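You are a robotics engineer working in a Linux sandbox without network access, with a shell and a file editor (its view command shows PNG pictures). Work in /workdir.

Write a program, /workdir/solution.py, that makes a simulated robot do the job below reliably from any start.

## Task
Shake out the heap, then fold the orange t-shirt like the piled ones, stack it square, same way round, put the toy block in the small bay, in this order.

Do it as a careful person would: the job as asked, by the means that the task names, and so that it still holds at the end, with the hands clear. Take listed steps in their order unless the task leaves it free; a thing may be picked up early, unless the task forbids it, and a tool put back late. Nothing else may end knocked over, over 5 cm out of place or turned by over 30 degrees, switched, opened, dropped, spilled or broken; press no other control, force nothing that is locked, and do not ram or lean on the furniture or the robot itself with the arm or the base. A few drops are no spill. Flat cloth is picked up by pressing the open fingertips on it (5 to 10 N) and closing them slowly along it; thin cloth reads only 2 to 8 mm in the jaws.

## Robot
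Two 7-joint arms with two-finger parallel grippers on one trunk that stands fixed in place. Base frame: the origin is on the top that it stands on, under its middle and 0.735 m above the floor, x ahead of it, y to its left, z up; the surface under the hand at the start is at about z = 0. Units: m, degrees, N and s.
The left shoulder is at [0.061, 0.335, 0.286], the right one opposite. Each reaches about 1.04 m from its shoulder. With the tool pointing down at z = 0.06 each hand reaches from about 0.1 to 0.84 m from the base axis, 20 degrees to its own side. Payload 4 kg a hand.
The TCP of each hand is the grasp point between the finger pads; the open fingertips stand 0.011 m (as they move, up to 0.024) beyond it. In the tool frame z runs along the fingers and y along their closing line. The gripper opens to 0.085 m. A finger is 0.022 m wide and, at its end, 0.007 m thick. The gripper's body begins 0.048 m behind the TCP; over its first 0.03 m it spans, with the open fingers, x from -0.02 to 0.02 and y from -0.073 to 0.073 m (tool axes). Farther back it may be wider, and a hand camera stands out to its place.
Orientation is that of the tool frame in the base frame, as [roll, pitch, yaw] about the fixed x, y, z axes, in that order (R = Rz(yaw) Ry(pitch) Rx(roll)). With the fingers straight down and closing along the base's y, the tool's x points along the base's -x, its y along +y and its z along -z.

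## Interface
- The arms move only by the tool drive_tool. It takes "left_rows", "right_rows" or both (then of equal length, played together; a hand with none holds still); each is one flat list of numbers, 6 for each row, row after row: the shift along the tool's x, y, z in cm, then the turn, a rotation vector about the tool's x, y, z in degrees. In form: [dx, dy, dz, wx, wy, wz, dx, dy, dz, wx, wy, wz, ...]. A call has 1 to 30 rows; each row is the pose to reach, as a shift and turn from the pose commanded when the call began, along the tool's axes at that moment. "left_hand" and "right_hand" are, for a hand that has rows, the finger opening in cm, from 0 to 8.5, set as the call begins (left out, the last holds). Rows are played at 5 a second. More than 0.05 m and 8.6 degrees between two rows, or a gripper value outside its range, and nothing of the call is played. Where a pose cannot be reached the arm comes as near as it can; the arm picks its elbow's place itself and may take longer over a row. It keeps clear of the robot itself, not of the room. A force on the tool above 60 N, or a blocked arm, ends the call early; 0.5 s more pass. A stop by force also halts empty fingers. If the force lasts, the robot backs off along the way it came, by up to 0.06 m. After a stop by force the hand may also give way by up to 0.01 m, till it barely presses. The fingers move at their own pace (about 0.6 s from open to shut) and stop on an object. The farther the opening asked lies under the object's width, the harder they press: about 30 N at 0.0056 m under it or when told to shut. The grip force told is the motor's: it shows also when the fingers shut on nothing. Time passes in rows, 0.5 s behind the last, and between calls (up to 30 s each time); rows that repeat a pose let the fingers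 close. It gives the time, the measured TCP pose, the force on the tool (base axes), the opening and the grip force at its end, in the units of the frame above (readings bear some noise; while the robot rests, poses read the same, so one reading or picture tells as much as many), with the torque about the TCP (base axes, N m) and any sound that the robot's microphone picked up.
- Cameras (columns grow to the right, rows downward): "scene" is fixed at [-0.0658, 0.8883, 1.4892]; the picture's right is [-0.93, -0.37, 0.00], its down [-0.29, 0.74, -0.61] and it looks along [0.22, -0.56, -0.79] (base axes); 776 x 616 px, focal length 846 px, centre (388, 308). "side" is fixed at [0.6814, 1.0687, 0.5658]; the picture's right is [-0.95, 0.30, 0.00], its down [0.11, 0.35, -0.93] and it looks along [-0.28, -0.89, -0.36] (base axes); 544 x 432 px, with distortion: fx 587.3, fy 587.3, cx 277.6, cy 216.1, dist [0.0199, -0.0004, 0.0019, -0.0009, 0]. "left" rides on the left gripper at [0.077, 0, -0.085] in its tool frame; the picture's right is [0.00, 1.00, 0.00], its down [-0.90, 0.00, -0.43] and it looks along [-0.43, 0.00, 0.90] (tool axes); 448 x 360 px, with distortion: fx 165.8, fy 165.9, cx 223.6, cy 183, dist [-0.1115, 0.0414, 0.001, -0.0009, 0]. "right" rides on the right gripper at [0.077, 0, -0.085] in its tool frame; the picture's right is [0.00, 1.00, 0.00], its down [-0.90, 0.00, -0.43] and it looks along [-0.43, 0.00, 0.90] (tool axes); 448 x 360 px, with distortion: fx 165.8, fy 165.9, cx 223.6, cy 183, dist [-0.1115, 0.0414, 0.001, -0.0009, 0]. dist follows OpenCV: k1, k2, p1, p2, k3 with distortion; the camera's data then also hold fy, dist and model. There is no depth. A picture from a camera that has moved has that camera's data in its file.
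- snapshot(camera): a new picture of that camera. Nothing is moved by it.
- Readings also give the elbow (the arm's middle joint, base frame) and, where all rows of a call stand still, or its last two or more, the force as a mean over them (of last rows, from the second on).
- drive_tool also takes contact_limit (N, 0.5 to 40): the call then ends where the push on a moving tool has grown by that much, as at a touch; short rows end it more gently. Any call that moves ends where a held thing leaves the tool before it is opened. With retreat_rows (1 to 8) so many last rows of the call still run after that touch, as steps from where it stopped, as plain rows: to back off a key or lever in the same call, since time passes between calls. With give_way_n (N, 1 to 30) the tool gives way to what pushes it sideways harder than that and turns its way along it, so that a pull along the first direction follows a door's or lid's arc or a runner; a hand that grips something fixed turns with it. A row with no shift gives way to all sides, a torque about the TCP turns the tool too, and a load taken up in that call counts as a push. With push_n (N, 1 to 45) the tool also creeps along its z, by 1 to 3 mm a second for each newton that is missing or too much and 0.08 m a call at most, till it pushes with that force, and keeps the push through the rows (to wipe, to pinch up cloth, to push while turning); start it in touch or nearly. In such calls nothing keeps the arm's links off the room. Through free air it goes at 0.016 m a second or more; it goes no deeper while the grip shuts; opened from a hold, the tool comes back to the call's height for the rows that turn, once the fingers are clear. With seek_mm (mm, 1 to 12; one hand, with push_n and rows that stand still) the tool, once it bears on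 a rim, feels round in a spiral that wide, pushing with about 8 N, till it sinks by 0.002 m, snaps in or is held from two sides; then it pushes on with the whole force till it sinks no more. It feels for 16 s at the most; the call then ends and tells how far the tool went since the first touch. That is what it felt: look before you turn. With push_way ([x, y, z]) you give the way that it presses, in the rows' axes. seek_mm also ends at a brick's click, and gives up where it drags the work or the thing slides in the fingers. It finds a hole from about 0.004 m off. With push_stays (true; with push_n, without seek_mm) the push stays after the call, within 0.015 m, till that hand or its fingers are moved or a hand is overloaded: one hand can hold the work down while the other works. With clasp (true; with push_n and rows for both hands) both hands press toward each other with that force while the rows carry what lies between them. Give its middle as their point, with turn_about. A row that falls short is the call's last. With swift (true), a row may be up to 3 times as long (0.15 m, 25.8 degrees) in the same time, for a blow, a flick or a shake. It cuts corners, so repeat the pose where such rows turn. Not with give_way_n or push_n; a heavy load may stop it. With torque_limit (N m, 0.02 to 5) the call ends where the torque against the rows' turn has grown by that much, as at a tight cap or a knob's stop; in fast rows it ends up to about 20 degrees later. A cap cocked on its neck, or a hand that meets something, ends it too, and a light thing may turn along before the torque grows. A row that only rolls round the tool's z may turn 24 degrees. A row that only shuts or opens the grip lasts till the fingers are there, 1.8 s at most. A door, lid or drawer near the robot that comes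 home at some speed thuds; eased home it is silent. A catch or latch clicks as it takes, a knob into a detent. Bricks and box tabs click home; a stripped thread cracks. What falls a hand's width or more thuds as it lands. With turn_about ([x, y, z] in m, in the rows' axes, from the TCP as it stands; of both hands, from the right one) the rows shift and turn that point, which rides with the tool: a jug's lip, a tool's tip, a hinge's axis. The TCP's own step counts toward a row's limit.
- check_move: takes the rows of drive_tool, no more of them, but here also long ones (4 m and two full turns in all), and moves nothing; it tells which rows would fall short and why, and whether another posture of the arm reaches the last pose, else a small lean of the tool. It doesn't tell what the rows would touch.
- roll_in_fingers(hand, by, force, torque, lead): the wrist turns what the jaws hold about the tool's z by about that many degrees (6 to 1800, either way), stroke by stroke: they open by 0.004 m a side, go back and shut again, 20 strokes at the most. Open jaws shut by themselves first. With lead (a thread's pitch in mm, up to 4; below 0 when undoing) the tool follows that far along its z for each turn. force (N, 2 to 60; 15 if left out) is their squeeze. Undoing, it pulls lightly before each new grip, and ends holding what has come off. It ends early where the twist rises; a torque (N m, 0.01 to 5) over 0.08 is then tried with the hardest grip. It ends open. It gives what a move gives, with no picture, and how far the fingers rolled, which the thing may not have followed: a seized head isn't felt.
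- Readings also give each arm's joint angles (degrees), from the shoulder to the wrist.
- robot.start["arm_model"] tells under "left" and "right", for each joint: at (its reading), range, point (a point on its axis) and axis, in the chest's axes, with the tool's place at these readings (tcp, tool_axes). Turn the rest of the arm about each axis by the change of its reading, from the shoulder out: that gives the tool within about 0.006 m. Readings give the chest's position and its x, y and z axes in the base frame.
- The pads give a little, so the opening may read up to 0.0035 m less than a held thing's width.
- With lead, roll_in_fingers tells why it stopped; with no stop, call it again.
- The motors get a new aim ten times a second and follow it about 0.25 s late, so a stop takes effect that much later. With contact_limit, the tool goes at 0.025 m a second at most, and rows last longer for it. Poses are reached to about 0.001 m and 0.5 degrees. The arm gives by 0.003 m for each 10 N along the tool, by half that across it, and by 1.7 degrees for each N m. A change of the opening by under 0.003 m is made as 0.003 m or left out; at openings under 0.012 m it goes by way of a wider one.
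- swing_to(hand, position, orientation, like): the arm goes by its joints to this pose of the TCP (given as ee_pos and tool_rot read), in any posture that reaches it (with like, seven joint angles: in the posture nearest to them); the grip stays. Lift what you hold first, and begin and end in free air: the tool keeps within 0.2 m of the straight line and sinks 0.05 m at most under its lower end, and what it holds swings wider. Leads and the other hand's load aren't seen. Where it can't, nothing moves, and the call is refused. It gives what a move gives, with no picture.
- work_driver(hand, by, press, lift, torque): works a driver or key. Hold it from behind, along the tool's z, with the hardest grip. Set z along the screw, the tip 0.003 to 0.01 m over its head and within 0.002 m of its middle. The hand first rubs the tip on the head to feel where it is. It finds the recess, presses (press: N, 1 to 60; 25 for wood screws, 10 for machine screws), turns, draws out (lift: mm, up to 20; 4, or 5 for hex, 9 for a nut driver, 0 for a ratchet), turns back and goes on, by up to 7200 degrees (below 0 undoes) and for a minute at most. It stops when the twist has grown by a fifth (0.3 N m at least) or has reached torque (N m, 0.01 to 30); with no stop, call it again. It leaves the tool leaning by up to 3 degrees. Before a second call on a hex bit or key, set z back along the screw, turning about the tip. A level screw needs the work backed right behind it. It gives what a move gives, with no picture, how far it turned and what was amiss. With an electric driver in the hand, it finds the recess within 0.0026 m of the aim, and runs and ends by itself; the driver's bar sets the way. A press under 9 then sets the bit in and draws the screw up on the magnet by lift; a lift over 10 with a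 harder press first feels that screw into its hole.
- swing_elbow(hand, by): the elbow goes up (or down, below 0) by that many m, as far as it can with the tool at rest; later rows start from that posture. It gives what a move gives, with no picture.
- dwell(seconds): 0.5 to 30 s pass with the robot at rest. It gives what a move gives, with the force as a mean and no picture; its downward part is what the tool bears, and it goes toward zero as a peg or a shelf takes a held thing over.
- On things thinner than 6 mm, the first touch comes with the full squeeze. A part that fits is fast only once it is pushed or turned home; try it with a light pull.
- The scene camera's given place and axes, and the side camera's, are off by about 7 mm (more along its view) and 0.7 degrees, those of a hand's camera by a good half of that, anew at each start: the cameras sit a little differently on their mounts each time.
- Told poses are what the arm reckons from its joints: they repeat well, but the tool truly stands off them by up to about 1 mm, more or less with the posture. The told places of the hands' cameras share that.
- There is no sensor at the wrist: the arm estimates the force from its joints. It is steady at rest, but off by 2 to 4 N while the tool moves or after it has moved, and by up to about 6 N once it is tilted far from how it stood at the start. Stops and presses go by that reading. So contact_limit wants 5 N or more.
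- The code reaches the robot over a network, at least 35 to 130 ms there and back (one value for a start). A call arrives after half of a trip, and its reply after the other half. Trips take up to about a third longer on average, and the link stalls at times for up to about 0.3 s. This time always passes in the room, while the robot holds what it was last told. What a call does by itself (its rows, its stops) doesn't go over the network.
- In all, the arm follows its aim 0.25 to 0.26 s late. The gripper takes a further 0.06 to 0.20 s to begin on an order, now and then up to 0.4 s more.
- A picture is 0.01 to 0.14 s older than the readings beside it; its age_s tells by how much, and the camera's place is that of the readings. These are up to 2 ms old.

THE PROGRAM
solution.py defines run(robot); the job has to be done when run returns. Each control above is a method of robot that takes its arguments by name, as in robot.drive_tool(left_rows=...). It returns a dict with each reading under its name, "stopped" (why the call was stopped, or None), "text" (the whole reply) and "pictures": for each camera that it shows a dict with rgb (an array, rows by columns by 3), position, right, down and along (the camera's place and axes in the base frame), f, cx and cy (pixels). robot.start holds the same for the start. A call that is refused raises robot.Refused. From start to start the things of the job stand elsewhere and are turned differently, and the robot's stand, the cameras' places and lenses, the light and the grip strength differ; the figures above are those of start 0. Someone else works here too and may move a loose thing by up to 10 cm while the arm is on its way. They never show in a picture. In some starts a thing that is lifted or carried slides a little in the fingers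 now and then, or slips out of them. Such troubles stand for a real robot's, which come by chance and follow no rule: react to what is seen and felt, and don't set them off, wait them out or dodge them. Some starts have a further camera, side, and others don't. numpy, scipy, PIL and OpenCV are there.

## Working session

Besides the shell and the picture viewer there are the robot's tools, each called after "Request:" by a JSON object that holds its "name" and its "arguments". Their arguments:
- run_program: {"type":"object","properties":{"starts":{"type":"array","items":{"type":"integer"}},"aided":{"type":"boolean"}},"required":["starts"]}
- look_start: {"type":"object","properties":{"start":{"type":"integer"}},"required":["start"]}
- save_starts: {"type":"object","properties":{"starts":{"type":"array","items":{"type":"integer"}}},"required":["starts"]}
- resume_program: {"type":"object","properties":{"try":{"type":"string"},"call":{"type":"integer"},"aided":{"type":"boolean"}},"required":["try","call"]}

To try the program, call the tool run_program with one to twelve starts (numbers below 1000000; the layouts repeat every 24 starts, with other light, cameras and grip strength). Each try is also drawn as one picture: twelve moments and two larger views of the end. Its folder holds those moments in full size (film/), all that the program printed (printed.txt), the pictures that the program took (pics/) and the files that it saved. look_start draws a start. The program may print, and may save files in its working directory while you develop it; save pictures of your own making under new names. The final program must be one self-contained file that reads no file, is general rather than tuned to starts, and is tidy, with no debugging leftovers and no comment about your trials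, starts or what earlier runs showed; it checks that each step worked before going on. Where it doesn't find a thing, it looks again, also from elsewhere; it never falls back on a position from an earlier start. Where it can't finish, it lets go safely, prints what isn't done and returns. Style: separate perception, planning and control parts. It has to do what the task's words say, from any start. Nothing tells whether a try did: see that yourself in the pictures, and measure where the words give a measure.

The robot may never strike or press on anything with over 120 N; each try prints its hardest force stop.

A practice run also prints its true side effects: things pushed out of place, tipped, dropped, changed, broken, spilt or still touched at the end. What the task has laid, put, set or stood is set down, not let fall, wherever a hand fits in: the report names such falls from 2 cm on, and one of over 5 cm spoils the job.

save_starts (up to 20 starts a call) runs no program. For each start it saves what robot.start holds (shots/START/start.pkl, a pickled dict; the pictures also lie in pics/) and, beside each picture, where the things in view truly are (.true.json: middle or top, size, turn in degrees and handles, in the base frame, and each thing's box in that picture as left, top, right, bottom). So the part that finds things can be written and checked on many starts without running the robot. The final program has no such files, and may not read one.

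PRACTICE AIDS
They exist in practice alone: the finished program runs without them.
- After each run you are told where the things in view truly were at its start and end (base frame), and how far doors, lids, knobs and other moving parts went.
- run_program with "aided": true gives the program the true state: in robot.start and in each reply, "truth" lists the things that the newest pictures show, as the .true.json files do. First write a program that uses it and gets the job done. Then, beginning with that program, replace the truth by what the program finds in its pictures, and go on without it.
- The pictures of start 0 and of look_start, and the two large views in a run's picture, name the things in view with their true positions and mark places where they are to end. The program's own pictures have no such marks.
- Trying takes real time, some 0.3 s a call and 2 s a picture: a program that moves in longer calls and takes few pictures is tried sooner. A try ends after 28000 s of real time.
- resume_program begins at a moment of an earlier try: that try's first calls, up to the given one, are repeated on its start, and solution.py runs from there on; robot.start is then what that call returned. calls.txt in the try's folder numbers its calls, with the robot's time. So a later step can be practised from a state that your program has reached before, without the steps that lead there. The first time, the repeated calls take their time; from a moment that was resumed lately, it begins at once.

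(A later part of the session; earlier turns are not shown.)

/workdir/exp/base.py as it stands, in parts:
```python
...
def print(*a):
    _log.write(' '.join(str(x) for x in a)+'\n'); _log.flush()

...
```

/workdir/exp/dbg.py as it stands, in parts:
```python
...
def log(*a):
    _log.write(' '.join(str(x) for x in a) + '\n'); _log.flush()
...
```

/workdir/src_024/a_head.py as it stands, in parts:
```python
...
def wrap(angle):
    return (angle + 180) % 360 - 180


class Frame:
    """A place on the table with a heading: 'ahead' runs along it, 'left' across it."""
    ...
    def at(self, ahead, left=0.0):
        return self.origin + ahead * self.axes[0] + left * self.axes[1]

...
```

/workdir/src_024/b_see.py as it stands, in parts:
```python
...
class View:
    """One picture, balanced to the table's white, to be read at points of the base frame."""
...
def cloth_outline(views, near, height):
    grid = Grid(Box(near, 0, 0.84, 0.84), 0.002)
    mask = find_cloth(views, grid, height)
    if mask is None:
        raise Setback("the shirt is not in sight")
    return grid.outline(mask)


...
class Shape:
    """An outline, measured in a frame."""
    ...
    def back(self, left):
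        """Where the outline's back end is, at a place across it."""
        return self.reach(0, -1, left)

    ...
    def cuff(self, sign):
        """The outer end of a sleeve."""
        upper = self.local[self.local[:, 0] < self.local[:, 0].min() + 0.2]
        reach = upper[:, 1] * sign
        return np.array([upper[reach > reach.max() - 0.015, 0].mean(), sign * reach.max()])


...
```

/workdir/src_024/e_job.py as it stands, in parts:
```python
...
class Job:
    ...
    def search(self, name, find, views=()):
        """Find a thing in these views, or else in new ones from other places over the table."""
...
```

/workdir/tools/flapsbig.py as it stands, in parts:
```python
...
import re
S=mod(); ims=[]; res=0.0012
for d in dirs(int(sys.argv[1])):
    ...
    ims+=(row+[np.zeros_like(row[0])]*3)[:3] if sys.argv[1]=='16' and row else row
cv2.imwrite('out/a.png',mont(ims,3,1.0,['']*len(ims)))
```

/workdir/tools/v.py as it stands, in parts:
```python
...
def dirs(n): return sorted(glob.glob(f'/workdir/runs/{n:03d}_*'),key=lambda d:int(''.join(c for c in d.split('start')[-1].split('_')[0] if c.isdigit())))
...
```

```bash
cd /workdir; python -m tools.heapgrip 26; sed -i 's/res=0.0012/res=0.0016/; s/mont(ims,3,/mont(ims,4,/' tools/flapsbig.py; python -m tools.flapsbig 26
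```

```text
26 3461/ 5   17  -17   -0  -14    2    3  284  302  264  369  353  363  379  371 
26 3485/ 5   20  -16    3  -14    2    3  275  305  248  402  389  411  404  390 
26 3509/ 5   12    0    2  -11    3    3  280  284  266  399  387  401  408  396 
26 3533/ 5   15   -1    1   -8    3    3  283  298  274  404  392  403  416  397 
26 3557/ 5    8  -12    2   -8    3    3  281  270  262  395  390  412  397  384 
26 3581/ 5    7   -5    2   -9    4    4  279  293  249  413  401  423  416  394 
26 3609/ 9   20  -13    3   -8    2    2  286  298  268  391  378  393  413  399 
26 3633/ 9   18  -18   -4  -12    2    2  286  311  272  386  373  389  398  386 
26 3657/ 9   18    3   -3  -12    2    2  264  283  263  396  376  399  415  392 
26 3681/ 9   16   -0   -2  -12    3    2  287  290  279  414  395  411  420  398 
26 3705/ 9    3   -5   -0   -6    3    2  286  295  273  401  391  407  411  395 
26 3729/ 9    9   -6    2   -9    4    3  284  294  264  403  389  417  405  393 
            La   Ll   Ra   Rl   wl   wr  len  tipL tipR len1 b+11 b+6  b-6  b-11
mean         14   -7    0  -10    3    3  281  294  265  398  385  402  407  391
sd            5    7    2    2    0    0    6   10    9   12   12   15   11    8
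[[-0.21  0.44  0.03 -0.37 -0.52 -0.52 -0.1  -0.12]
 [-0.35 -0.53  0.25  0.62  0.49  0.43  0.71  0.6 ]
 [ 0.08 -0.2  -0.51  0.19  0.32  0.33  0.02  0.16]
 [ 0.38 -0.29  0.22  0.37  0.52  0.46  0.39  0.45]
 [ 0.17 -0.47 -0.16  0.49  0.56  0.62  0.21  0.19]
 [-0.18 -0.26 -0.73  0.22  0.3   0.38 -0.11 -0.19]
 [ 1.    0.32  0.53 -0.07  0.03 -0.13 -0.16  0.02]
 [ 0.32  1.    0.02 -0.27 -0.32 -0.38 -0.2  -0.11]
 [ 0.53  0.02  1.   -0.06 -0.1  -0.27  0.18  0.23]]
```

View /workdir/out/a.png

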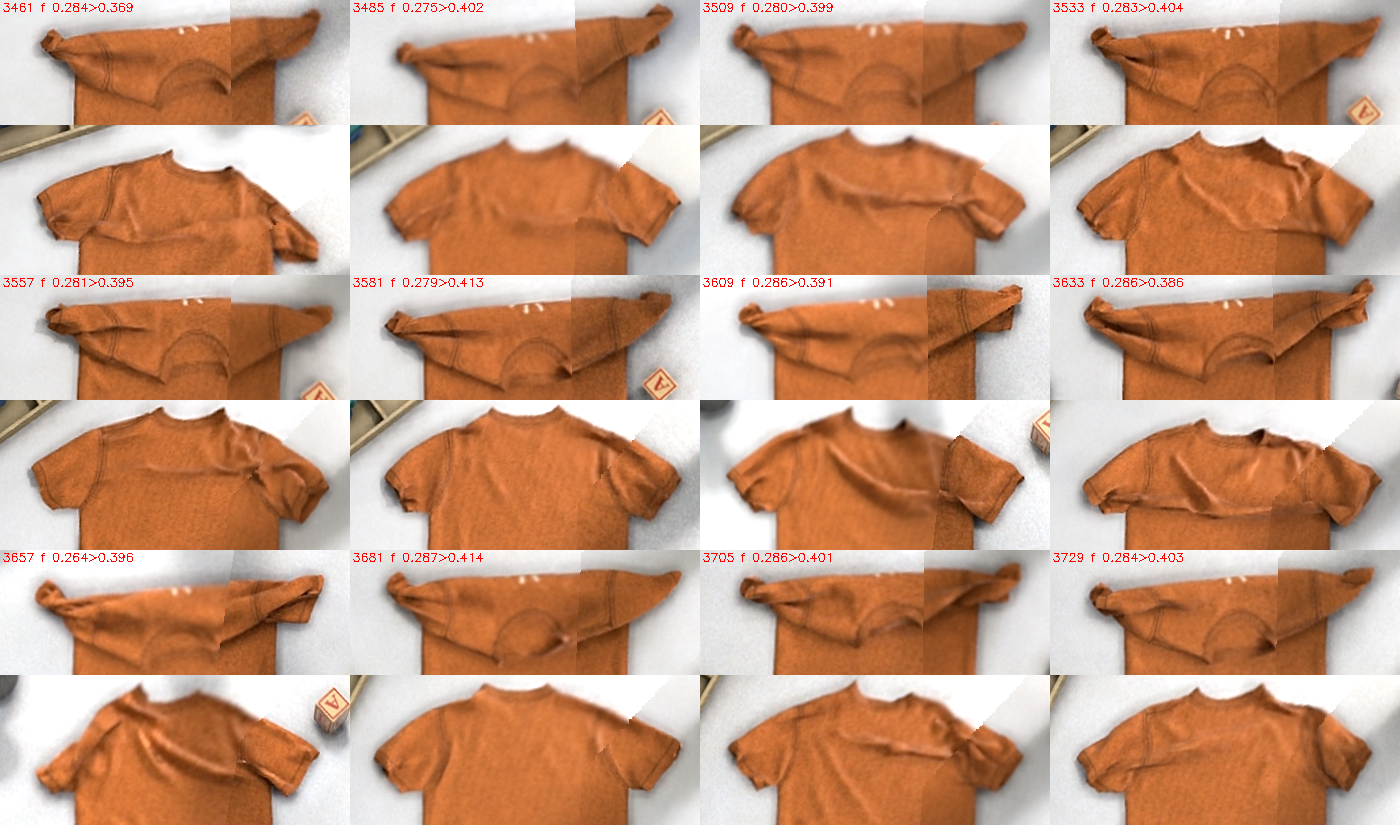

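```bash
cd /workdir; cat tools/place.py; for d in runs/026_start3657 runs/025_start3448 runs/026_start3609 runs/025_start3376; do echo == $d; grep -n "^= survey" $d/log.txt | cut -c1-400; awk '/^flap strain/{f=1} f' $d/log.txt | head -30 | cut -c1-260; done
```

```text
"""python -m tools.place [layouts]: the chosen work place in the rooms really seen, with and without the block"""
from tools.s import *
import pickle
S=mod(('a_head','b_see','c_plan')); R=pickle.load(open('/workdir/out/rooms.pkl','rb'))
def setup(k,block=True):
    r=R[k]; room=S.Room(S.Frame(*r['wall']),r['right']); pile,tray,blk=(S.Box(*r[n]) for n in ('pile','tray','block'))
    room.widen(pile.origin,0.16); room.widen(tray.corners(),0.045); room.note('pile',pile,S.PILE_TOP); room.note('tray',tray,S.TRAY_RIM)
    if block: room.note('block',blk,S.BLOCK_SIZE)
    taken=r['bare']==0
    for b in [tray,S.Box((0,0),0,0.14,0.18)]+[S.Box(S.SHOULDER[h],0,0.1,0.1) for h in S.HANDS]+[blk]*block: taken=taken|b.contains(S.TABLE_GRID.points)
    return room,cv2.distanceTransform((~taken).astype(np.uint8),cv2.DIST_L2,5)*S.TABLE_GRID.cell,pile,blk
if __name__=='__main__':
  ims=[];lab=[]; G=S.choose_work_place.__globals__; real=G['key_cost']
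  for k in (map(int,sys.argv[1:]) if sys.argv[1:] else sorted(R)):
    row=[k]
    for block in (True,):
        room,cl,pile,blk=setup(k,block); got=[]
        G['key_cost']=lambda room,ch:(got.append((real(room,ch),ch[0][0].ways['left'].place)),got[-1][0])[1]
        t=time.time(); laid=S.choose_work_place(room,cl); n=6
        first=S.hang_and_lay(laid)[0].ways['left'].place; i=next(i for i in range(0,len(got),n) if np.allclose(got[i][1],first))
        body=np.array([(a,b) for a in np.arange(-.46,.01,.02) for b in np.arange(-.25,.26,.02) if abs(b)<(.16 if a>-.22 or a<-.4 else .25)])
        row+=['|',laid.origin.round(2),round(laid.heading),np.rint([g[0] for g in got[i:i+n]]).astype(int),'clear %d'%(1000*cl[S.TABLE_GRID.index(laid.origin+body@laid.axes)].min())]
        if block: im=cv2.cvtColor(np.clip(cl*4000,0,200).astype(np.uint8),cv2.COLOR_GRAY2BGR)
        P=laid.origin+np.array([(0,.157),(-.29,.157),(-.35,.24),(-.466,.055),(-.466,-.055),(-.35,-.24),(-.29,-.157),(0,-.157)])@laid.axes
        cv2.polylines(im,[np.c_[S.TABLE_GRID.index(P)[::-1]].astype(np.int32)],True,(0,0,255) if block else (0,200,0),1)
    print(*row,'%.0fs'%(time.time()-t),flush=True); ims.append(np.ascontiguousarray(im[::-1,::-1][20:,40:420])); lab.append(str(k))
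  cv2.imwrite('out/a.png',mont(ims,5,1.0,lab))
== runs/026_start3657
50:= survey None cal [  1.778   3.175 -10.124] [ 0.907 -3.174  2.472] wall [ 0.869 -0.002] 0.6 side -0.536 block [0.356 0.426] 8.1 0.040 x 0.033 pile [ 0.413 -0.363] 0.2 0.210 x 0.171 tray [ 0.387 -0.366] 178.6 0.357 x 0.247 laid [ 0.57  -0.043] -36.0 pile true [ 0.414 -0.36 ] 0.0 pile err [-0.001 -0.003] 0.2 bay err [ 0.005 -0.003] cpu 10.2
flap strain 0 choices 3 clear 3
   #34 check_move 17 {} t None real 1 None
      check every row is in reach
     l 54:-3,-4 55:-2,-2 56:0,0 56:0,0 56:0,0 56:0,0 56:0,0* 56:-4,2 56:-2,1 56:1,0 56:3,-2 56:-8,-6 56:-11,-16 56:-11,-16 56:-11,-16 56:-11,-16 56:-11,-16
     r -118:-2,8 -111:-1,4 -103:0,0 -103:0,0 -103:0,0 -103:0,0 -103:0,0* -103:-4,2 -103:-2,1 -103:-9,2 -103:-6,0 -103:-13,1 -103:-8,10 -103:-8,10 -103:-8,10 -103:-8,10 -103:-18,12
     elbows_up False 
   #35 drive_tool 9 {'left_hand': 2.8, 'right_hand': 2.8} t 80.8 real 10 None
      l [0.4659, 0.2056, 0.0308] [-1.3, 0.2, 4.2] w 0.0284 0.7 [ 14  40  -4 110   4  31 -77]
      r [0.3822, -0.001, 0.0294] [0.7, 2.0, 1.9] w 0.0281 0.0 [  43   42   -3  103    4   35 -152]
      off [0.7 1.  0.8] [ 0.4 -0.3 -0.6]
   #36 drive_tool 1 {'left_hand': 0, 'right_hand': 0} t 86.3 real 59 None
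      l [0.4661, 0.2047, 0.0315] [0.5, 0.8, 4.2] w 0.0032 7.4 [ 15  39  -4 111   5  30 -77]
      r [0.3818, -0.0008, 0.0299] [0.8, 1.8, 2.0] w 0.0032 25.5 [  43   42   -3  103    4   35 -152]
      off [0.9 0.1 1.5] [-0.  -0.1 -0.1]
   #37 drive_tool 6 {} t 88.9 real 20 None
      l [0.3571, 0.2658, 0.0875] [0.2, -2.1, 1.3] w 0.0027 6.9 [  7  22  -5 132   2  24 -70]
      r [0.2528, 0.0735, 0.0997] [0.4, -0.4, 1.1] w 0.0032 24.9 [  55   35   -7  101   -4   47 -162]
      off [0.5 0.4 0.1] [ 0.2  0.1 -0.7]
   #38 drive_tool 5 {} t 90.5 real 13 None
      l [0.2977, 0.3072, 0.0319] [-0.6, 0.8, 2.7] w 0.0032 7.3 [-28  37 -21 134  -4  25 -43]
      r [0.1734, 0.115, 0.031] [0.8, 0.9, 0.5] w 0.0032 24.8 [  63   40   -7  111  -17   24 -157]
      off [ 0.4 -0.5  0.6] [-0.   0.3  0.5]
   #39 drive_tool 5 {'left_hand': 2.0, 'right_hand': 2.0} t 92.4 real 14 None
      l [0.2658, 0.3253, 0.0815] [-0.7, 0.7, -0.3] w 0.0201 0.0 [-36  26 -24 136  -5  34 -38]
      r [0.1462, 0.1314, 0.0795] [0.6, 0.1, 0.1] w 0.0204 0.0 [  59   38  -10  107  -27   35 -148]
      off [-0.2 -0.   0.2] [ 0.3 -0.  -0.6]
= spread None cpu 0.1
s1 strain 0 choices 4 clear 4
     l 55:-10,-14 55:-8,-12 54:-7,-10 54:-6,-8 54:-5,-6
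     r -108:-13,11 -112:-18,14 -117:-13,13 -121:-8,13 -126:-3,12
== runs/025_start3448
44:= survey None cal [-0.311 -2.153  6.617] [ 3.606  1.595 -7.543] wall [0.88  0.126] 0.1 side -0.424 block [0.375 0.563] 82.9 0.039 x 0.040 pile [ 0.381 -0.19 ] 19.1 0.208 x 0.172 tray [ 0.357 -0.202] -163.0 0.357 x 0.246 laid [0.572 0.115] -24.0 pile true [ 0.384 -0.187] 19.0 pile err [-0.004 -0.002] 0.1 bay err [0.002 0.   ] cpu 9.6
flap strain 0 choices 3 clear 3
   #31 check_move 17 {} t None real 1 None
      check every row is in reach
     l 65:-2,-5 65:-1,-2 65:0,0 65:0,0 65:0,0 65:0,0 65:0,0* 65:-5,2 65:-2,1 65:1,0 65:-10,-6 65:-11,-16 65:-12,-27 65:-3,-31 65:-3,-31 65:-3,-31 65:-3,-31
     r -107:-4,8 -101:-2,4 -94:0,0 -94:0,0 -94:0,0 -94:0,0 -94:0,0* -94:-5,2 -94:-2,1 -94:-9,1 -94:-6,-1 -94:-13,-1 -94:-10,8 -94:-10,8 -94:-10,8 -94:-10,8 -94:-10,8
     elbows_up False 
   #32 drive_tool 9 {'left_hand': 2.8, 'right_hand': 2.8} t 66.8 real 20 None
      l [0.4176, 0.3171, 0.0301] [-0.4, 0.9, 0.9] w 0.0285 0.1 [  3  35   1 123  -2  22 -65]
      r [0.3607, 0.103, 0.0296] [1.8, -0.2, 1.1] w 0.0285 0.0 [  54   48   -1   89    2   43 -152]
      off [-0.3  0.   0.1] [-0.4  0.3 -0.4]
   #33 drive_tool 1 {'left_hand': 0, 'right_hand': 0} t 72.4 real 203 None
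      l [0.4176, 0.3169, 0.0303] [0.5, -0.8, 2.1] w 0.0023 13.1 [  3  35   1 123  -2  22 -65]
      r [0.3608, 0.1028, 0.0302] [1.7, 1.3, 2.6] w 0.0031 15.3 [  54   48   -2   89    2   43 -152]
      off [-0.3 -0.2  0.3] [-0.3  0.1  0.2]
   #34 drive_tool 6 {} t 74.1 real 55 None
      l [0.3171, 0.3551, 0.097] [0.9, 1.1, -0.8] w 0.002 12.6 [ -5  16   2 138  -2  24 -56]
      r [0.2469, 0.1484, 0.109] [1.8, -0.1, 1.0] w 0.0031 15.3 [  60   42   -7   85   -4   57 -158]
      off [-0.5 -0.6  0.2] [-0.   0.   0.2]
   #35 drive_tool 6 {} t 75.9 real 41 None
      l [0.2232, 0.4043, 0.0313] [-1.1, -0.8, 1.7] w 0.002 13.0 [-48  40  -7 132 -12  36 -11]
      r [0.1298, 0.1918, 0.0307] [0.2, 0.2, -0.1] w 0.0031 15.5 [  74   46   -3   97  -17   33 -157]
      off [ 0.1 -0.3 -0. ] [0.5 0.6 0.2]
   #36 drive_tool 6 {'left_hand': 2.0, 'right_hand': 2.0} t 77.6 real 29 None
      l [0.1856, 0.4194, 0.0819] [-0.6, 0.1, -0.9] w 0.0199 0.1 [-68  30 -10 136 -12  43   4]
      r [0.0958, 0.2035, 0.0807] [2.1, 1.7, -1.3] w 0.0199 0.1 [  81   41    2   94  -19   40 -161]
      off [-0.2  0.1  0.3] [ 0.  -0.7  0.2]
= spread None cpu 0.3
s1 strain 0 choices 4 clear 4
     l 65:-3,-26 65:-3,-21 65:-3,-17 65:-3,-12 66:-3,-7
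     r -98:-17,9 -102:-14,10 -106:-12,10 -110:-9,11 -114:-6,11
== runs/026_start3609
41:= survey None cal [ 2.998 -1.549  3.917] [-0.602  0.896 -2.564] wall [ 0.874 -0.054] 1.5 side -0.528 block [0.357 0.422] 13.0 0.036 x 0.037 pile [ 0.409 -0.362] 0.1 0.210 x 0.171 tray [ 0.383 -0.365] 178.5 0.356 x 0.246 laid [ 0.582 -0.025] -30.0 pile true [ 0.414 -0.36 ] 0.0 pile err [-0.005 -0.002] 0.1 bay err [ 0.002 -0.001] cpu 10.0
flap strain 0 choices 3 clear 3
   #31 check_move 17 {} t None real 1 None
      check every row is in reach
     l 59:-3,-5 59:-1,-2 59:0,0 59:0,0 59:0,0 59:0,0 59:0,0* 59:-5,2 59:-2,1 59:1,0 59:-1,-10 59:-7,-7 59:-10,-16 59:-10,-16 59:-10,-16 59:-15,-25 59:-15,-25
     r -120:8,13 -120:6,11 -120:5,9 -120:5,9 -120:5,9 -120:5,9 -120:5,9* -120:-5,2 -120:-10,6 -120:-16,10 -120:-14,8 -120:-20,12 -120:-25,16 -120:-17,11 -120:-17,11 -120:-17,11 -120:-25,16
     elbows_up False 
   #32 drive_tool 9 {'left_hand': 2.8, 'right_hand': 2.8} t 70.2 real 11 None
      l [0.4479, 0.2063, 0.0309] [-0.5, -0.6, 2.6] w 0.028 0.0 [ 12  38  -7 113   9  29 -86]
      r [0.3695, -0.0053, 0.0312] [1.2, -1.7, 0.6] w 0.028 0.1 [  49   38    7  116  -23   18 -143]
      off [0.3 0.3 0.9] [-0.2 -0.  -0.3]
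   #33 drive_tool 1 {'left_hand': 0, 'right_hand': 0} t 75.8 real 100 None
      l [0.4483, 0.2055, 0.0312] [-0.4, -1.9, 3.0] w 0.002 16.4 [ 13  38  -7 114   9  28 -86]
      r [0.3695, -0.0052, 0.0316] [1.4, -1.6, 0.9] w 0.0028 31.7 [  49   38    7  116  -23   18 -143]
      off [ 0.7 -0.5  1.2] [-0.2  0.1  0.1]
   #34 drive_tool 6 {} t 77.7 real 28 None
      l [0.3668, 0.2444, 0.0856] [0.5, -0.6, 1.2] w 0.002 16.7 [  8  24  -9 129   7  27 -82]
      r [0.2812, 0.0412, 0.0981] [1.4, -1.8, -0.9] w 0.0028 31.5 [  48   35    3  105  -28   48 -146]
      off [-0.1  0.2 -0.3] [ 0.8 -0.2  0.3]
   #35 drive_tool 6 {} t 79.6 real 21 None
      l [0.2914, 0.2891, 0.0315] [1.4, -1.1, 3.8] w 0.002 16.9 [-27  37 -24 136  -3  22 -50]
      r [0.1863, 0.0864, 0.0288] [-0.5, -0.9, 0.1] w 0.0028 31.6 [  45   46  -11  112  -43   34 -134]
      off [0.5 0.2 0.2] [0.6 0.4 0.9]
   #36 drive_tool 7 {'left_hand': 2.0, 'right_hand': 2.0} t 81.6 real 20 None
      l [0.2597, 0.3075, 0.0815] [0.0, -2.4, 3.1] w 0.0199 0.0 [-46  34 -33 133  -4  38 -42]
      r [0.1536, 0.1019, 0.0785] [0.6, -1.5, -2.1] w 0.0199 0.0 [  51   38   -9  112  -42   38 -144]
      off [-0.7 -0.2  0.2] [0.4 0.4 0.6]
= spread None cpu 0.2
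s1 strain 0 choices 4 clear 4
     l 59:-13,-21 59:-10,-18 59:-8,-14 59:-6,-11 60:-4,-7
     r -120:-28,19 -120:-22,17 -120:-16,16 -120:-11,14 -120:-5,12
== runs/025_start3376
47:= survey None cal [-3.898  0.608  3.613] [-2.089 -1.967  9.7  ] wall [0.876 0.054] 0.3 side -0.421 block [0.376 0.56 ] 84.3 0.036 x 0.036 pile [ 0.381 -0.19 ] 19.2 0.209 x 0.173 tray [ 0.357 -0.202] -162.8 0.358 x 0.248 laid [0.572 0.115] -24.0 pile true [ 0.384 -0.187] 19.0 pile err [-0.004 -0.002] 0.2 bay err [ 0.002 -0.001] cpu 9.7
flap strain 0 choices 3 clear 3
   #30 check_move 17 {} t None real 1 None
      check every row is in reach
     l 66:-2,-5 67:-1,-2 67:0,0 67:0,0 67:0,0 67:0,0 67:0,0* 67:-5,2 67:-2,1 67:1,0 67:-9,-7 67:-10,-17 67:-11,-27 67:-2,-31 67:-2,-31 67:-2,-31 67:-2,-31
     r -113:-4,8 -112:-11,8 -112:-9,4 -112:-9,4 -112:4,9 -112:4,9 -112:4,9* -112:-1,11 -112:-11,4 -112:-18,7 -112:-24,10 -112:-21,9 -112:-28,12 -112:-18,8 -112:-18,8 -112:-18,8 -112:-28,12
     elbows_up False 
   #31 drive_tool 6 {'left_hand': 2.8, 'right_hand': 2.8} t 68.8 real 2 None
      l [0.411, 0.3307, 0.1003] [-1.4, 0.2, 0.4] w 0.0284 0.2 [ -4  25  -4 121   3  35 -70]
      r [0.3579, 0.1153, 0.1001] [0.0, -0.4, -0.8] w 0.0276 0.1 [  56   44    9   81  -19   60 -151]
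      off [ 0.4 -0.2  0.3] [-0.6 -0.3 -0.2]
   #32 drive_tool 5 {'left_hand': 2.8, 'right_hand': 2.8} t 70.5 real 31 None
      l [0.4109, 0.3308, 0.0301] [-0.3, -0.6, 1.5] w 0.0284 0.0 [ -2  34  -2 124   4  21 -71]
      r [0.3529, 0.1131, 0.032] [-0.2, -0.5, -1.2] w 0.0276 0.1 [  62   44   11  100  -20   28 -150]
      off [ 0.3 -0.1  0.1] [-0.1 -0.2  0.5]
   #33 drive_tool 1 {'left_hand': 0, 'right_hand': 0} t 72.3 real 60 None
      l [0.4107, 0.3308, 0.0305] [-0.4, -0.6, 0.9] w 0.0 22.6 [ -2  34  -2 124   4  21 -71]
      r [0.353, 0.1134, 0.0313] [-0.7, -0.2, -0.4] w 0.0027 40.8 [  62   44   10  100  -20   28 -150]
      off [ 0.1 -0.1  0.5] [-0.   0.1 -0.2]
   #34 drive_tool 1 {'left_hand': 2.8} t 73.6 real 27 None
      l [0.4113, 0.3304, 0.0379] [-0.6, -0.2, -0.1] w 0.0281 0.0 [ -2  33  -3 124   4  23 -71]
      r [0.353, 0.1134, 0.0312] [-0.7, -0.2, -0.4] w 0.0027 41.0 [  62   44   10  100  -20   28 -150]
      off [ 0.7 -0.5 -0.1] [-0.   0.1 -0.3]
   #35 drive_tool 1 {'left_hand': 2.8} t 74.5 real 19 None
      l [0.4112, 0.3311, 0.0287] [-1.4, -0.2, 1.7] w 0.0281 0.5 [ -2  35  -2 124   4  21 -71]
      r [0.353, 0.1134, 0.0313] [-0.5, -0.3, -0.4] w 0.0027 40.3 [  62   44   10  100  -20   28 -150]
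      off [0.6 0.2 0.2] [-0.   0.1 -0.2]
   #36 drive_tool 1 {'left_hand': 0} t 76.1 real 67 None
      l [0.4113, 0.331, 0.0292] [-1.3, -1.5, 2.5] w 0.002 25.5 [ -2  35  -2 124   4  21 -71]
      r [0.353, 0.1134, 0.0312] [-0.4, -0.3, -0.3] w 0.0027 40.9 [  62   44   10  100  -20   28 -150]
      off [0.7 0.1 0.7] [-0.   0.1 -0.3]
```

View /workdir/runs/026_start3657/film.png

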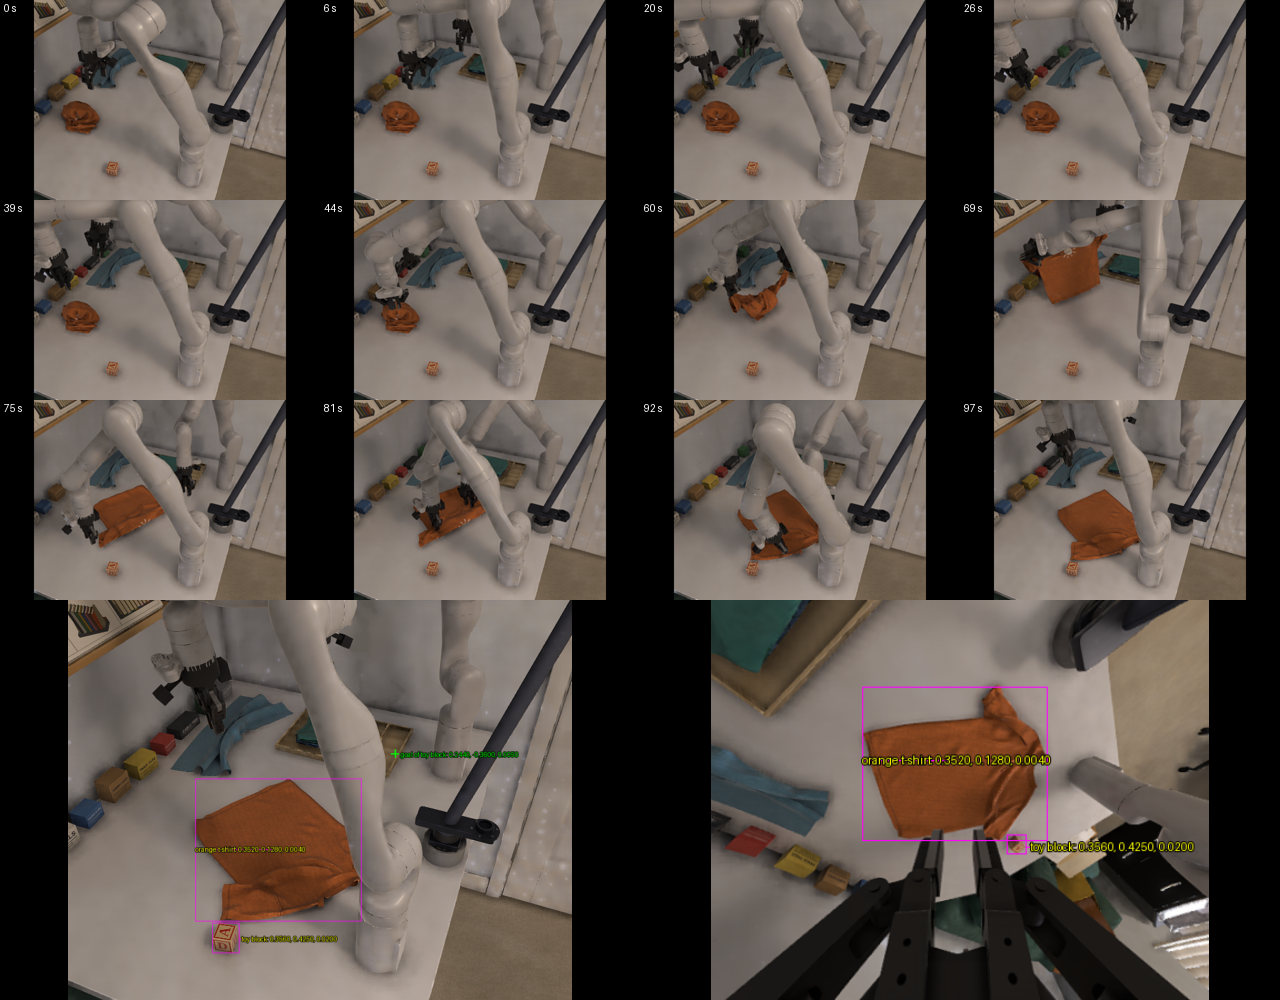

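```bash
cd /workdir; cat > tools/ease.py <<'EOF'
"""python -m tools.ease RUN..: headings of the hands in each two-handed step against the shirt's"""
from tools.s import *
import re
S=mod()
def V(d,tag,cal,hands=S.HANDS): return [S.View(pk(f'{d}/{tag}_{h}.pkl'),0.02,cal[h]) for h in hands]
for run in sys.argv[1:]:
  for d in dirs(int(run)):
    n=int(d.split('start')[-1]); L=open(d+'/log.txt').read().split('\n'); txt='\n'.join(L); out=[]; H=None; tag=None
    c=re.search(r'cal \[(.*?)\] \[(.*?)\]',txt); cal=dict(zip(S.HANDS,[np.array(x.split(),float)/1000 for x in c.groups()] if c else [np.zeros(3)]*2))
    for i,l in enumerate(L):
        if ' snap ' in l: name=l.split()[-1].split('_')[0]
        m=re.match(r'= is_spread (\w+) \[(.*?)\] (\S+) w (\S+) len (\S+)',l)
        if m:
            H=float(m[3])
            if m[1]=='True':
                F=S.Frame(np.array(m[2].split(),float),H); sh=S.Shape(S.cloth_outline(V(d,name,cal),F.at(-.2),0.004),F)
                try: out.append('cuffs %s %s b %s'%(np.rint(1000*sh.cuff(1)),np.rint(1000*sh.cuff(-1)),[round(-1000*sh.back(x)) for x in (0.11,0.065,-0.065,-0.11)]))
                except Exception: pass
        m=re.match(r'(\w+) strain',l)
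        if m: tag=m[1]
        if l.startswith('     l ') and '*' in l and tag in('flap','half','stack'):
            h=[float(re.search(r'(-?\d+):\S+\*',x)[1]) for x in L[i:i+2]]
            out.append('%s %d,%d'%(tag,S.wrap(h[0]-H),S.wrap(h[1]-H)))
    print(run,'%4d/%2d'%(n,n%24),'H %4.0f'%(H or 0),' | '.join(out[:5]))
EOF
python -m tools.ease 23 24 25 26
```

```text
23 2599/ 7 H   57 flap 89,-89 | cuffs [-295.  261.] [-309. -222.] b [383, 399, 400, 388]
23 2639/23 H   38 flap 89,-89 | cuffs [-305.  231.] [-310. -227.] b [376, 383, 405, 396] | half 86,-92 | stack 100,-78
23 2652/12 H   45 flap 89,-89 | cuffs [-315.  232.] [-310. -233.] b [384, 406, 408, 390] | half 86,-92 | stack 95,-83
23 2680/16 H   11 flap 89,-89 | cuffs [-306.  241.] [-305. -232.] b [378, 398, 407, 395] | half 65,-93 | stack 85,-93
23 2696/ 8 H   39 flap 89,-89 | cuffs [-313.  236.] [-302. -235.] b [384, 388, 405, 390] | half 87,-91 | stack 96,-82
23 2734/22 H   37 flap 89,-89 | cuffs [-317.  238.] [-301. -231.] b [377, 391, 404, 388] | half 87,-91 | stack 88,-90
23 2739/ 3 H   46 flap 89,-89 | cuffs [-306.  244.] [-307. -234.] b [387, 402, 407, 391] | half 89,-89 | stack 97,-81
23 2761/ 1 H   27 flap 89,-89 | cuffs [-305.  237.] [-319. -233.] b [378, 390, 410, 395] | half 88,-90 | stack 89,-89
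23 2786/ 2 H   38 flap 89,-89 | cuffs [-305.  238.] [-309. -231.] b [384, 402, 398, 380] | half 88,-90 | stack 91,-87
23 2817/ 9 H   42 flap 89,-89 | cuffs [-301.  234.] [-307. -228.] b [388, 403, 402, 386] | half 86,-92 | stack 93,-85
23 2849/17 H   41 flap 89,-89 | cuffs [-307.  238.] [-315. -229.] b [376, 390, 403, 392] | half 64,-94 | stack 94,-84
23 2877/21 H   20 flap 89,-89 | cuffs [-306.  239.] [-314. -235.] b [374, 389, 406, 394] | half 87,-91 | stack 89,-89
24 2887/ 7 H   50 flap 69,-89 | cuffs [-301.  226.] [-316. -217.] b [370, 374, 401, 392] | half 65,-93 | stack 61,-97
24 2911/ 7 H   46 flap 69,-89 | cuffs [-313.  223.] [-315. -231.] b [370, 382, 407, 396] | half 64,-94 | stack 63,-95
24 2935/ 7 H   42 flap 69,-89 | cuffs [-320.  236.] [-320. -237.] b [389, 411, 411, 395] | half 67,-91 | stack 68,-90
24 2975/23 H   42 flap 89,-89 | cuffs [-297.  239.] [-312. -229.] b [366, 374, 399, 391] | half 84,-94 | stack 95,-83 | stack 61,-117
24 2999/23 H   38 flap 89,-89 | cuffs [-303.  236.] [-308. -226.] b [372, 380, 392, 388] | half 85,-93 | stack 69,-89
24 3010/10 H   60 flap 89,-89 | cuffs [-308.  237.] [-305. -225.] b [393, 403, 411, 394] | half 68,-91 | stack 94,-85
24 3040/16 H   40 flap 89,-89 | cuffs [-307.  240.] [-308. -226.] b [385, 392, 405, 393] | half 86,-92 | stack 95,-83
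24 3060/12 H  -27 flap 89,-89
24 3089/17 H   34 flap 69,-89 | cuffs [-305.  228.] [-301. -220.] b [362, 375, 409, 392] | half 65,-93 | stack 88,-90
24 3099/ 3 H    0 
24 3124/ 4 H   38 flap 89,-89 | cuffs [-311.  242.] [-310. -231.] b [387, 404, 408, 392] | half 86,-92 | stack 87,-91
24 3149/ 5 H   26 flap 89,-89 | cuffs [-316.  235.] [-308. -228.] b [391, 413, 414, 399] | half 86,-92 | stack 90,-88
25 3173/ 5 H   32 flap 89,-89 | cuffs [-305.  243.] [-314. -233.] b [366, 389, 407, 394]
25 3197/ 5 H   36 flap 89,-89 | cuffs [-298.  235.] [-317. -218.] b [373, 382, 402, 392]
25 3221/ 5 H   27 flap 90,-89 | cuffs [-312.  239.] [-313. -240.] b [394, 411, 412, 393]
25 3245/ 5 H   27 flap 89,-89 | cuffs [-295.  231.] [-318. -225.] b [367, 371, 396, 381]
25 3269/ 5 H   26 flap 89,-89 | cuffs [-320.  232.] [-305. -230.] b [365, 371, 410, 398]
25 3293/ 5 H   32 flap 89,-89 | cuffs [-310.  240.] [-314. -230.] b [396, 408, 414, 397]
25 3328/16 H   57 flap 89,-89 | cuffs [-303.  235.] [-298. -226.] b [372, 375, 388, 387]
25 3352/16 H   41 flap 89,-90 | cuffs [-295.  227.] [-301. -229.] b [369, 372, 394, 384]
25 3376/16 H  -23 flap 89,-89 | cuffs [-300.  241.] [-306. -226.] b [368, 397, 409, 391]
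25 3400/16 H   45 flap 89,-89 | cuffs [-303.  244.] [-327. -220.] b [382, 405, 414, 399]
25 3424/16 H   39 flap 89,-89 | cuffs [-313.  232.] [-297. -224.] b [387, 400, 404, 393]
25 3448/16 H  -24 flap 89,-69 | cuffs [-313.  231.] [-274. -184.] b [382, 405, 412, 392]
26 3461/ 5 H   51 flap 89,-89
26 3485/ 5 H   36 flap 89,-89 | cuffs [-315.  243.] [-307. -227.] b [389, 411, 404, 390]
26 3509/ 5 H   40 flap 89,-89 | cuffs [-315.  239.] [-302. -219.] b [387, 401, 408, 396]
26 3533/ 5 H   34 flap 89,-89 | cuffs [-314.  234.] [-310. -236.] b [392, 403, 416, 397]
26 3557/ 5 H   33 flap 89,-89 | cuffs [-302.  237.] [-315. -231.] b [390, 412, 397, 384]
26 3581/ 5 H   31 flap 89,-89 | cuffs [-311.  246.] [-316. -221.] b [401, 423, 416, 394]
26 3609/ 9 H  -30 flap 89,-89 | cuffs [-310.  236.] [-317. -233.] b [378, 393, 413, 399]
26 3633/ 9 H   36 flap 89,-89 | cuffs [-309.  241.] [-298. -225.] b [373, 389, 398, 386]
26 3657/ 9 H  -32 flap 90,-69 | cuffs [-316.  233.] [-279. -218.] b [376, 399, 415, 392]
26 3681/ 9 H   27 flap 89,-89 | cuffs [-321.  247.] [-308. -236.] b [395, 411, 420, 398]
26 3705/ 9 H   28 flap 89,-89 | cuffs [-303.  236.] [-318. -232.] b [391, 407, 411, 395]
26 3729/ 9 H   26 flap 89,-89 | cuffs [-311.  231.] [-300. -232.] b [389, 417, 405, 393]
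```

```bash
cd /workdir; for d in runs/026_start3581 runs/026_start3681; do echo == $d; grep -n "^= survey" $d/log.txt | grep -o "laid.*pile true"; awk '/^heap strain/{f=1} /^= spread/{if(f)exit} f' $d/log.txt | grep -v "  off" | cut -c1-420; done
```

```text
== runs/026_start3581
laid [0.622 0.225] 30.0 pile true
heap strain 0 choices 1 clear 1
     l 87:1,-2 85:1,3 82:12,8 80:12,13 80:12,13 80:12,13 80:2,15 80:2,15 80:2,15 80:2,15* 80:12,13 96:4,14 111:6,12 127:8,11 143:4,2 159:9,-1 159:0,3 159:-13,-3 159:-13,-3 159:-9,0 159:-19,3 159:-9,0 159:-9,0 159:-6,9 159:4,5 159:13,2 159:13,2 159:13,2 159:11,0 159:8,-2 159:6,-3 159:3,-5 159:-9,-3 159:-22,-2 159:-22,-2 159:-22,-2 159:-22,-2 159:-22,-2
     r -65:14,11 -41:31,14 -16:37,8 7:40,5 7:30,4 7:28,14 7:28,14 7:40,5 7:40,5 7:40,5* 7:28,14 -5:29,13 -17:17,5 -30:15,6 -43:14,7 -56:12,8 -56:12,8 -56:12,8 -56:12,8 -56:17,11 -56:17,11 -56:17,11 -56:17,11 -56:25,17 -56:39,14 -56:61,17 -56:67,9 -56:67,9 -56:42,4 -56:25,5 -56:9,6 -56:7,4 -56:4,3 -56:0,0 -56:0,0 -56:0,0 -56:0,0 -56:0,0
     elbows_up True 
   #15 drive_tool 10 {} t 33.6 real 2 None
      l [0.6199, 0.1443, 0.2603] [0.0, -0.1, 1.6] w 0.0201 0.1 [ 31  42  25  56 -13  85 -96]
      r [0.6588, -0.0981, 0.2596] [-1.1, -2.3, 3.3] w 0.0201 0.0 [ 24  27   7  90 -12  30 -52]
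   #16 drive_tool 10 {} t 36.9 real 3 None
      l [0.6672, 0.1227, 0.0917] [0.8, 0.7, -0.4] w 0.0201 0.0 [  40   54   28   67   -6   56 -101]
      r [0.7628, -0.1198, 0.0901] [1.9, -2.3, 1.5] w 0.0201 0.0 [ 20  52   2  76  10  24 -20]
   #17 swing_to 0 {'hand': 'left', 'position': [0.6671499883167021, 0.12269676601114339, 0.09134094126021719], 'like': [27.563625151125336, 52.953603927039836, 0.0, 66.35817440403613, 20.71182387358923, 57.46271088976629, -118.87901280323024], 'orientation': [169.76660666640265, -14.921831926737557, 81.92486524237017]} t 39.1 real 3 None
      l [0.6674, 0.1228, 0.0916] [0.7, 0.9, 0.1] w 0.0201 0.0 [  26   53   -2   67   23   57 -120]
      r [0.7628, -0.1197, 0.0904] [1.7, -2.3, 1.5] w 0.0201 0.0 [ 20  52   2  76  10  24 -20]
   #18 drive_tool 8 {'left_hand': 3.8, 'right_hand': 3.8} t 41.3 real 9 None
      l [0.6641, 0.0927, 0.0261] [-0.8, 0.9, 4.5] w 0.0381 0.4 [  27   66   -3   49   18   71 -116]
      r [0.7685, -0.0915, 0.0277] [-1.6, -2.9, 8.3] w 0.0381 0.5 [ 30  58  14  84   5   0 -24]
   #19 drive_tool 1 {'left_hand': 0, 'right_hand': 0} t 46.9 real 150 None
      l [0.6647, 0.0924, 0.0273] [0.1, 0.9, 5.8] w 0.0036 25.7 [  27   66   -3   49   18   71 -116]
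      r [0.7685, -0.0891, 0.0287] [-0.6, -2.4, 9.3] w 0.0036 8.1 [ 31  58  15  84   5  -1 -25]
   #20 drive_tool 9 {} t 49.3 real 96 None
      l [0.5569, 0.1865, 0.1276] [1.3, 1.1, 0.4] w 0.0036 25.5 [  27   38    5   90   14   52 -144]
      r [0.6999, -0.0372, 0.127] [0.9, -2.2, -0.4] w 0.0033 7.5 [ 28  51   5  64  -1  48 -43]
   #21 drive_tool 8 {} t 51.6 real 71 None
      l [0.4175, 0.3144, 0.1965] [0.8, -0.5, -0.3] w 0.0036 26.0 [  13   10   12  119   -3   44 -153]
      r [0.6014, 0.0352, 0.1949] [0.7, -2.1, 0.5] w 0.0033 7.2 [ 40  41  12  69 -10  55 -79]
   #22 drive_tool 8 {} t 54.0 real 60 None
      l [0.3204, 0.3372, 0.4052] [0.5, -1.3, 1.4] w 0.0036 25.7 [  10    2   16   88   -3  104 -154]
      r [0.5617, -0.0413, 0.4037] [-1.3, -0.5, 2.0] w 0.0033 7.4 [ 37  26  15  57  -9  83 -80]
   #23 drive_tool 10 {'swift': True} t 59.2 real 95 None
      l [0.4837, 0.4524, 0.3308] [0.0, -0.8, 0.4] w 0.0033 25.6 [   0    9   21   94   -7   65 -136]
      r [0.719, 0.0772, 0.3215] [-0.4, -5.3, 3.3] w 0.0027 6.7 [  76   50   59   85   -1    4 -107]
   #24 drive_tool 8 {} t 61.5 real 38 None
      l [0.3844, 0.3865, 0.2049] [1.0, -0.3, 1.0] w 0.0033 25.5 [   3    6   18  122   -8   46 -139]
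      r [0.6311, 0.009, 0.2043] [0.4, 0.7, 1.0] w 0.0027 6.8 [ 46  40  23  73 -12  49 -80]
   #25 swing_to 0 {'hand': 'right', 'position': [0.6316973000398708, 0.010143919182371581, 0.2045027534276978], 'like': [34.22788589898368, 39.86725302636545, 0.0, 71.61105951947599, 8.760106711113455, 49.12555239338149, -94.83501443447312], 'orientation': [-160.24619975032255, -6.5358344095517475, -57.139168646427066]} t 63.3 real 26 None
      l [0.3847, 0.3867, 0.2049] [1.1, -0.3, 1.0] w 0.0033 25.4 [   3    6   18  122   -8   46 -139]
      r [0.6319, 0.0092, 0.2042] [-0.8, -1.6, 0.7] w 0.0027 7.1 [ 34  40   1  72   7  49 -93]
   #26 drive_tool 8 {} t 65.5 real 38 None
      l [0.2494, 0.2867, 0.0374] [0.9, 0.1, 1.8] w 0.0033 25.3 [  14   35   11  133  -17   36 -147]
      r [0.4912, -0.0879, 0.035] [0.0, 1.0, -0.2] w 0.0027 6.9 [ 28  44  -2  96   2  39 -87]
   #27 drive_tool 5 {'left_hand': 4.0, 'right_hand': 4.0} t 67.2 real 22 None
      l [0.2267, 0.3196, 0.0962] [1.5, -2.4, 1.5] w 0.0405 0.1 [  13   23   17  135  -10   45 -146]
      r [0.5139, -0.1213, 0.094] [0.3, 0.4, -2.0] w 0.0399 0.1 [ 22  39  -4  93   3  48 -83]
== runs/026_start3681
laid [0.612 0.185] 24.0 pile true
heap strain 0 choices 1 clear 1
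     l 102:3,-8 115:6,-9 127:9,-9 140:12,-10 140:12,-10 140:12,-10 140:12,-10 140:12,-10 140:12,-10 140:12,-10* 140:12,-10 143:12,-5 146:12,-1 149:8,-6 153:9,-2 153:0,3 153:-9,7 153:-9,7 153:-5,10 153:-18,5 153:-9,1 153:-9,1 153:-5,10 153:4,5 153:13,0 153:13,0 153:13,0 153:10,-1 153:8,-2 153:5,-4 153:3,-5 153:-9,-2 153:-22,0 153:-22,0 153:-22,0 153:-22,0 153:-22,0
     r -60:21,13 -31:28,12 -2:36,8 26:31,4 26:27,13 26:27,13 26:27,13 26:27,13 26:27,13 26:27,13* 26:27,13 4:17,8 -17:16,8 -39:14,8 -62:13,7 -62:13,7 -62:13,7 -62:13,7 -62:18,9 -62:18,9 -62:18,9 -62:18,9 -62:26,14 -62:40,10 -62:54,6 -62:58,-3 -62:58,-3 -62:42,0 -62:26,2 -62:10,5 -62:7,4 -62:4,2 -62:0,0 -62:0,0 -62:0,0 -62:0,0 -62:0,0
     elbows_up True 
   #17 drive_tool 8 {} t 42.6 real 5 None
      l [0.5708, 0.3128, 0.2795] [0.4, -1.8, 1.1] w 0.0204 0.0 [   0   26    5   79  -12   72 -102]
      r [0.6353, 0.0892, 0.278] [-0.5, 0.9, -0.4] w 0.0204 0.3 [ 46  39  15  63  -6  52 -77]
   #18 drive_tool 7 {} t 44.6 real 3 None
      l [0.5743, 0.3114, 0.2133] [-1.4, -0.2, -0.5] w 0.0204 0.0 [   2   27    8   91  -16   56 -114]
      r [0.7015, 0.1025, 0.2137] [-2.2, 0.8, 0.3] w 0.0204 0.0 [ 47  48  14  63  10  38 -50]
   #19 drive_tool 7 {} t 46.7 real 5 None
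      l [0.5773, 0.3096, 0.0911] [-0.9, -1.5, 0.9] w 0.0204 0.1 [   0   36    6  102  -26   33 -114]
      r [0.7537, 0.1079, 0.0913] [0.5, 0.4, -0.5] w 0.0204 0.1 [ 32  63  -3  49  10  38 -13]
   #20 drive_tool 4 {'left_hand': 3.8, 'right_hand': 3.8} t 48.1 real 26 None
      l [0.5794, 0.2798, 0.0259] [-1.8, -1.0, 3.4] w 0.0384 0.0 [   1   44    2  104  -29   23 -114]
      r [0.7522, 0.1379, 0.0273] [-1.2, 1.4, 4.3] w 0.0384 0.7 [ 35  70  -1  45  10  35 -16]
   #21 drive_tool 1 {'left_hand': 0, 'right_hand': 0} t 53.7 real 172 None
      l [0.5794, 0.2799, 0.0271] [-0.8, -1.1, 4.9] w 0.0028 14.6 [   1   43    2  104  -28   23 -115]
      r [0.7522, 0.1392, 0.0285] [-1.9, 1.3, 3.8] w 0.0024 35.5 [ 35  70  -1  44  10  36 -16]
   #22 drive_tool 8 {} t 56.1 real 74 None
      l [0.5118, 0.2906, 0.1247] [1.2, -0.8, -0.2] w 0.0028 14.6 [  15   26   16  114  -20   30 -129]
      r [0.6817, 0.0906, 0.1248] [-1.2, -0.5, -0.6] w 0.0024 36.1 [ 36  58   2  50   1  55 -42]
   #23 drive_tool 8 {} t 58.4 real 64 None
      l [0.4248, 0.309, 0.1892] [1.0, 0.5, -0.3] w 0.0028 14.2 [  20   11   24  120  -13   42 -140]
      r [0.5839, 0.0257, 0.1884] [0.6, 0.3, -0.7] w 0.0024 35.9 [ 42  39  12  76  -8  51 -80]
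   #24 drive_tool 8 {} t 60.6 real 43 None
      l [0.3209, 0.3248, 0.4065] [0.7, -1.9, -0.5] w 0.0028 14.3 [  29   -1   21   90    6  100 -161]
      r [0.5234, -0.0733, 0.404] [-1.8, 0.6, 0.0] w 0.0024 36.1 [ 40  19  17  68  -6  79 -86]
   #25 drive_tool 9 {'swift': True} t 64.2 real 67 None
      l [0.4978, 0.4266, 0.3309] [-0.8, -1.3, -0.4] w 0.0028 14.4 [   9   10   29   93  -10   66 -131]
      r [0.6943, 0.0299, 0.325] [-0.5, 1.5, -1.5] w 0.0024 35.6 [  71   41   48   82   24   24 -124]
   #26 drive_tool 8 {} t 66.6 real 44 None
      l [0.3778, 0.3625, 0.1869] [1.9, -0.6, 0.8] w 0.0028 14.0 [  13    7   26  125  -11   44 -133]
      r [0.5862, -0.0386, 0.1862] [0.8, 1.3, -0.2] w 0.0024 35.1 [ 38  35  11  83  -4  47 -89]
   #27 drive_tool 7 {} t 68.6 real 49 None
      l [0.2474, 0.2856, 0.0377] [1.1, -0.1, -1.0] w 0.0028 14.1 [  23   36   20  133  -21   37 -138]
      r [0.4496, -0.1118, 0.0351] [-0.2, 0.8, 1.3] w 0.0024 35.3 [ 34  40   7 106  -8  34 -84]
   #28 drive_tool 5 {'left_hand': 4.0, 'right_hand': 4.0} t 70.1 real 24 None
      l [0.2285, 0.3214, 0.0972] [0.8, -1.2, -1.0] w 0.0396 0.0 [  23   24   27  135  -12   46 -138]
      r [0.4686, -0.148, 0.0948] [-0.4, -1.2, -1.5] w 0.0404 0.0 [ 30  34   8 104  -7  43 -80]
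```

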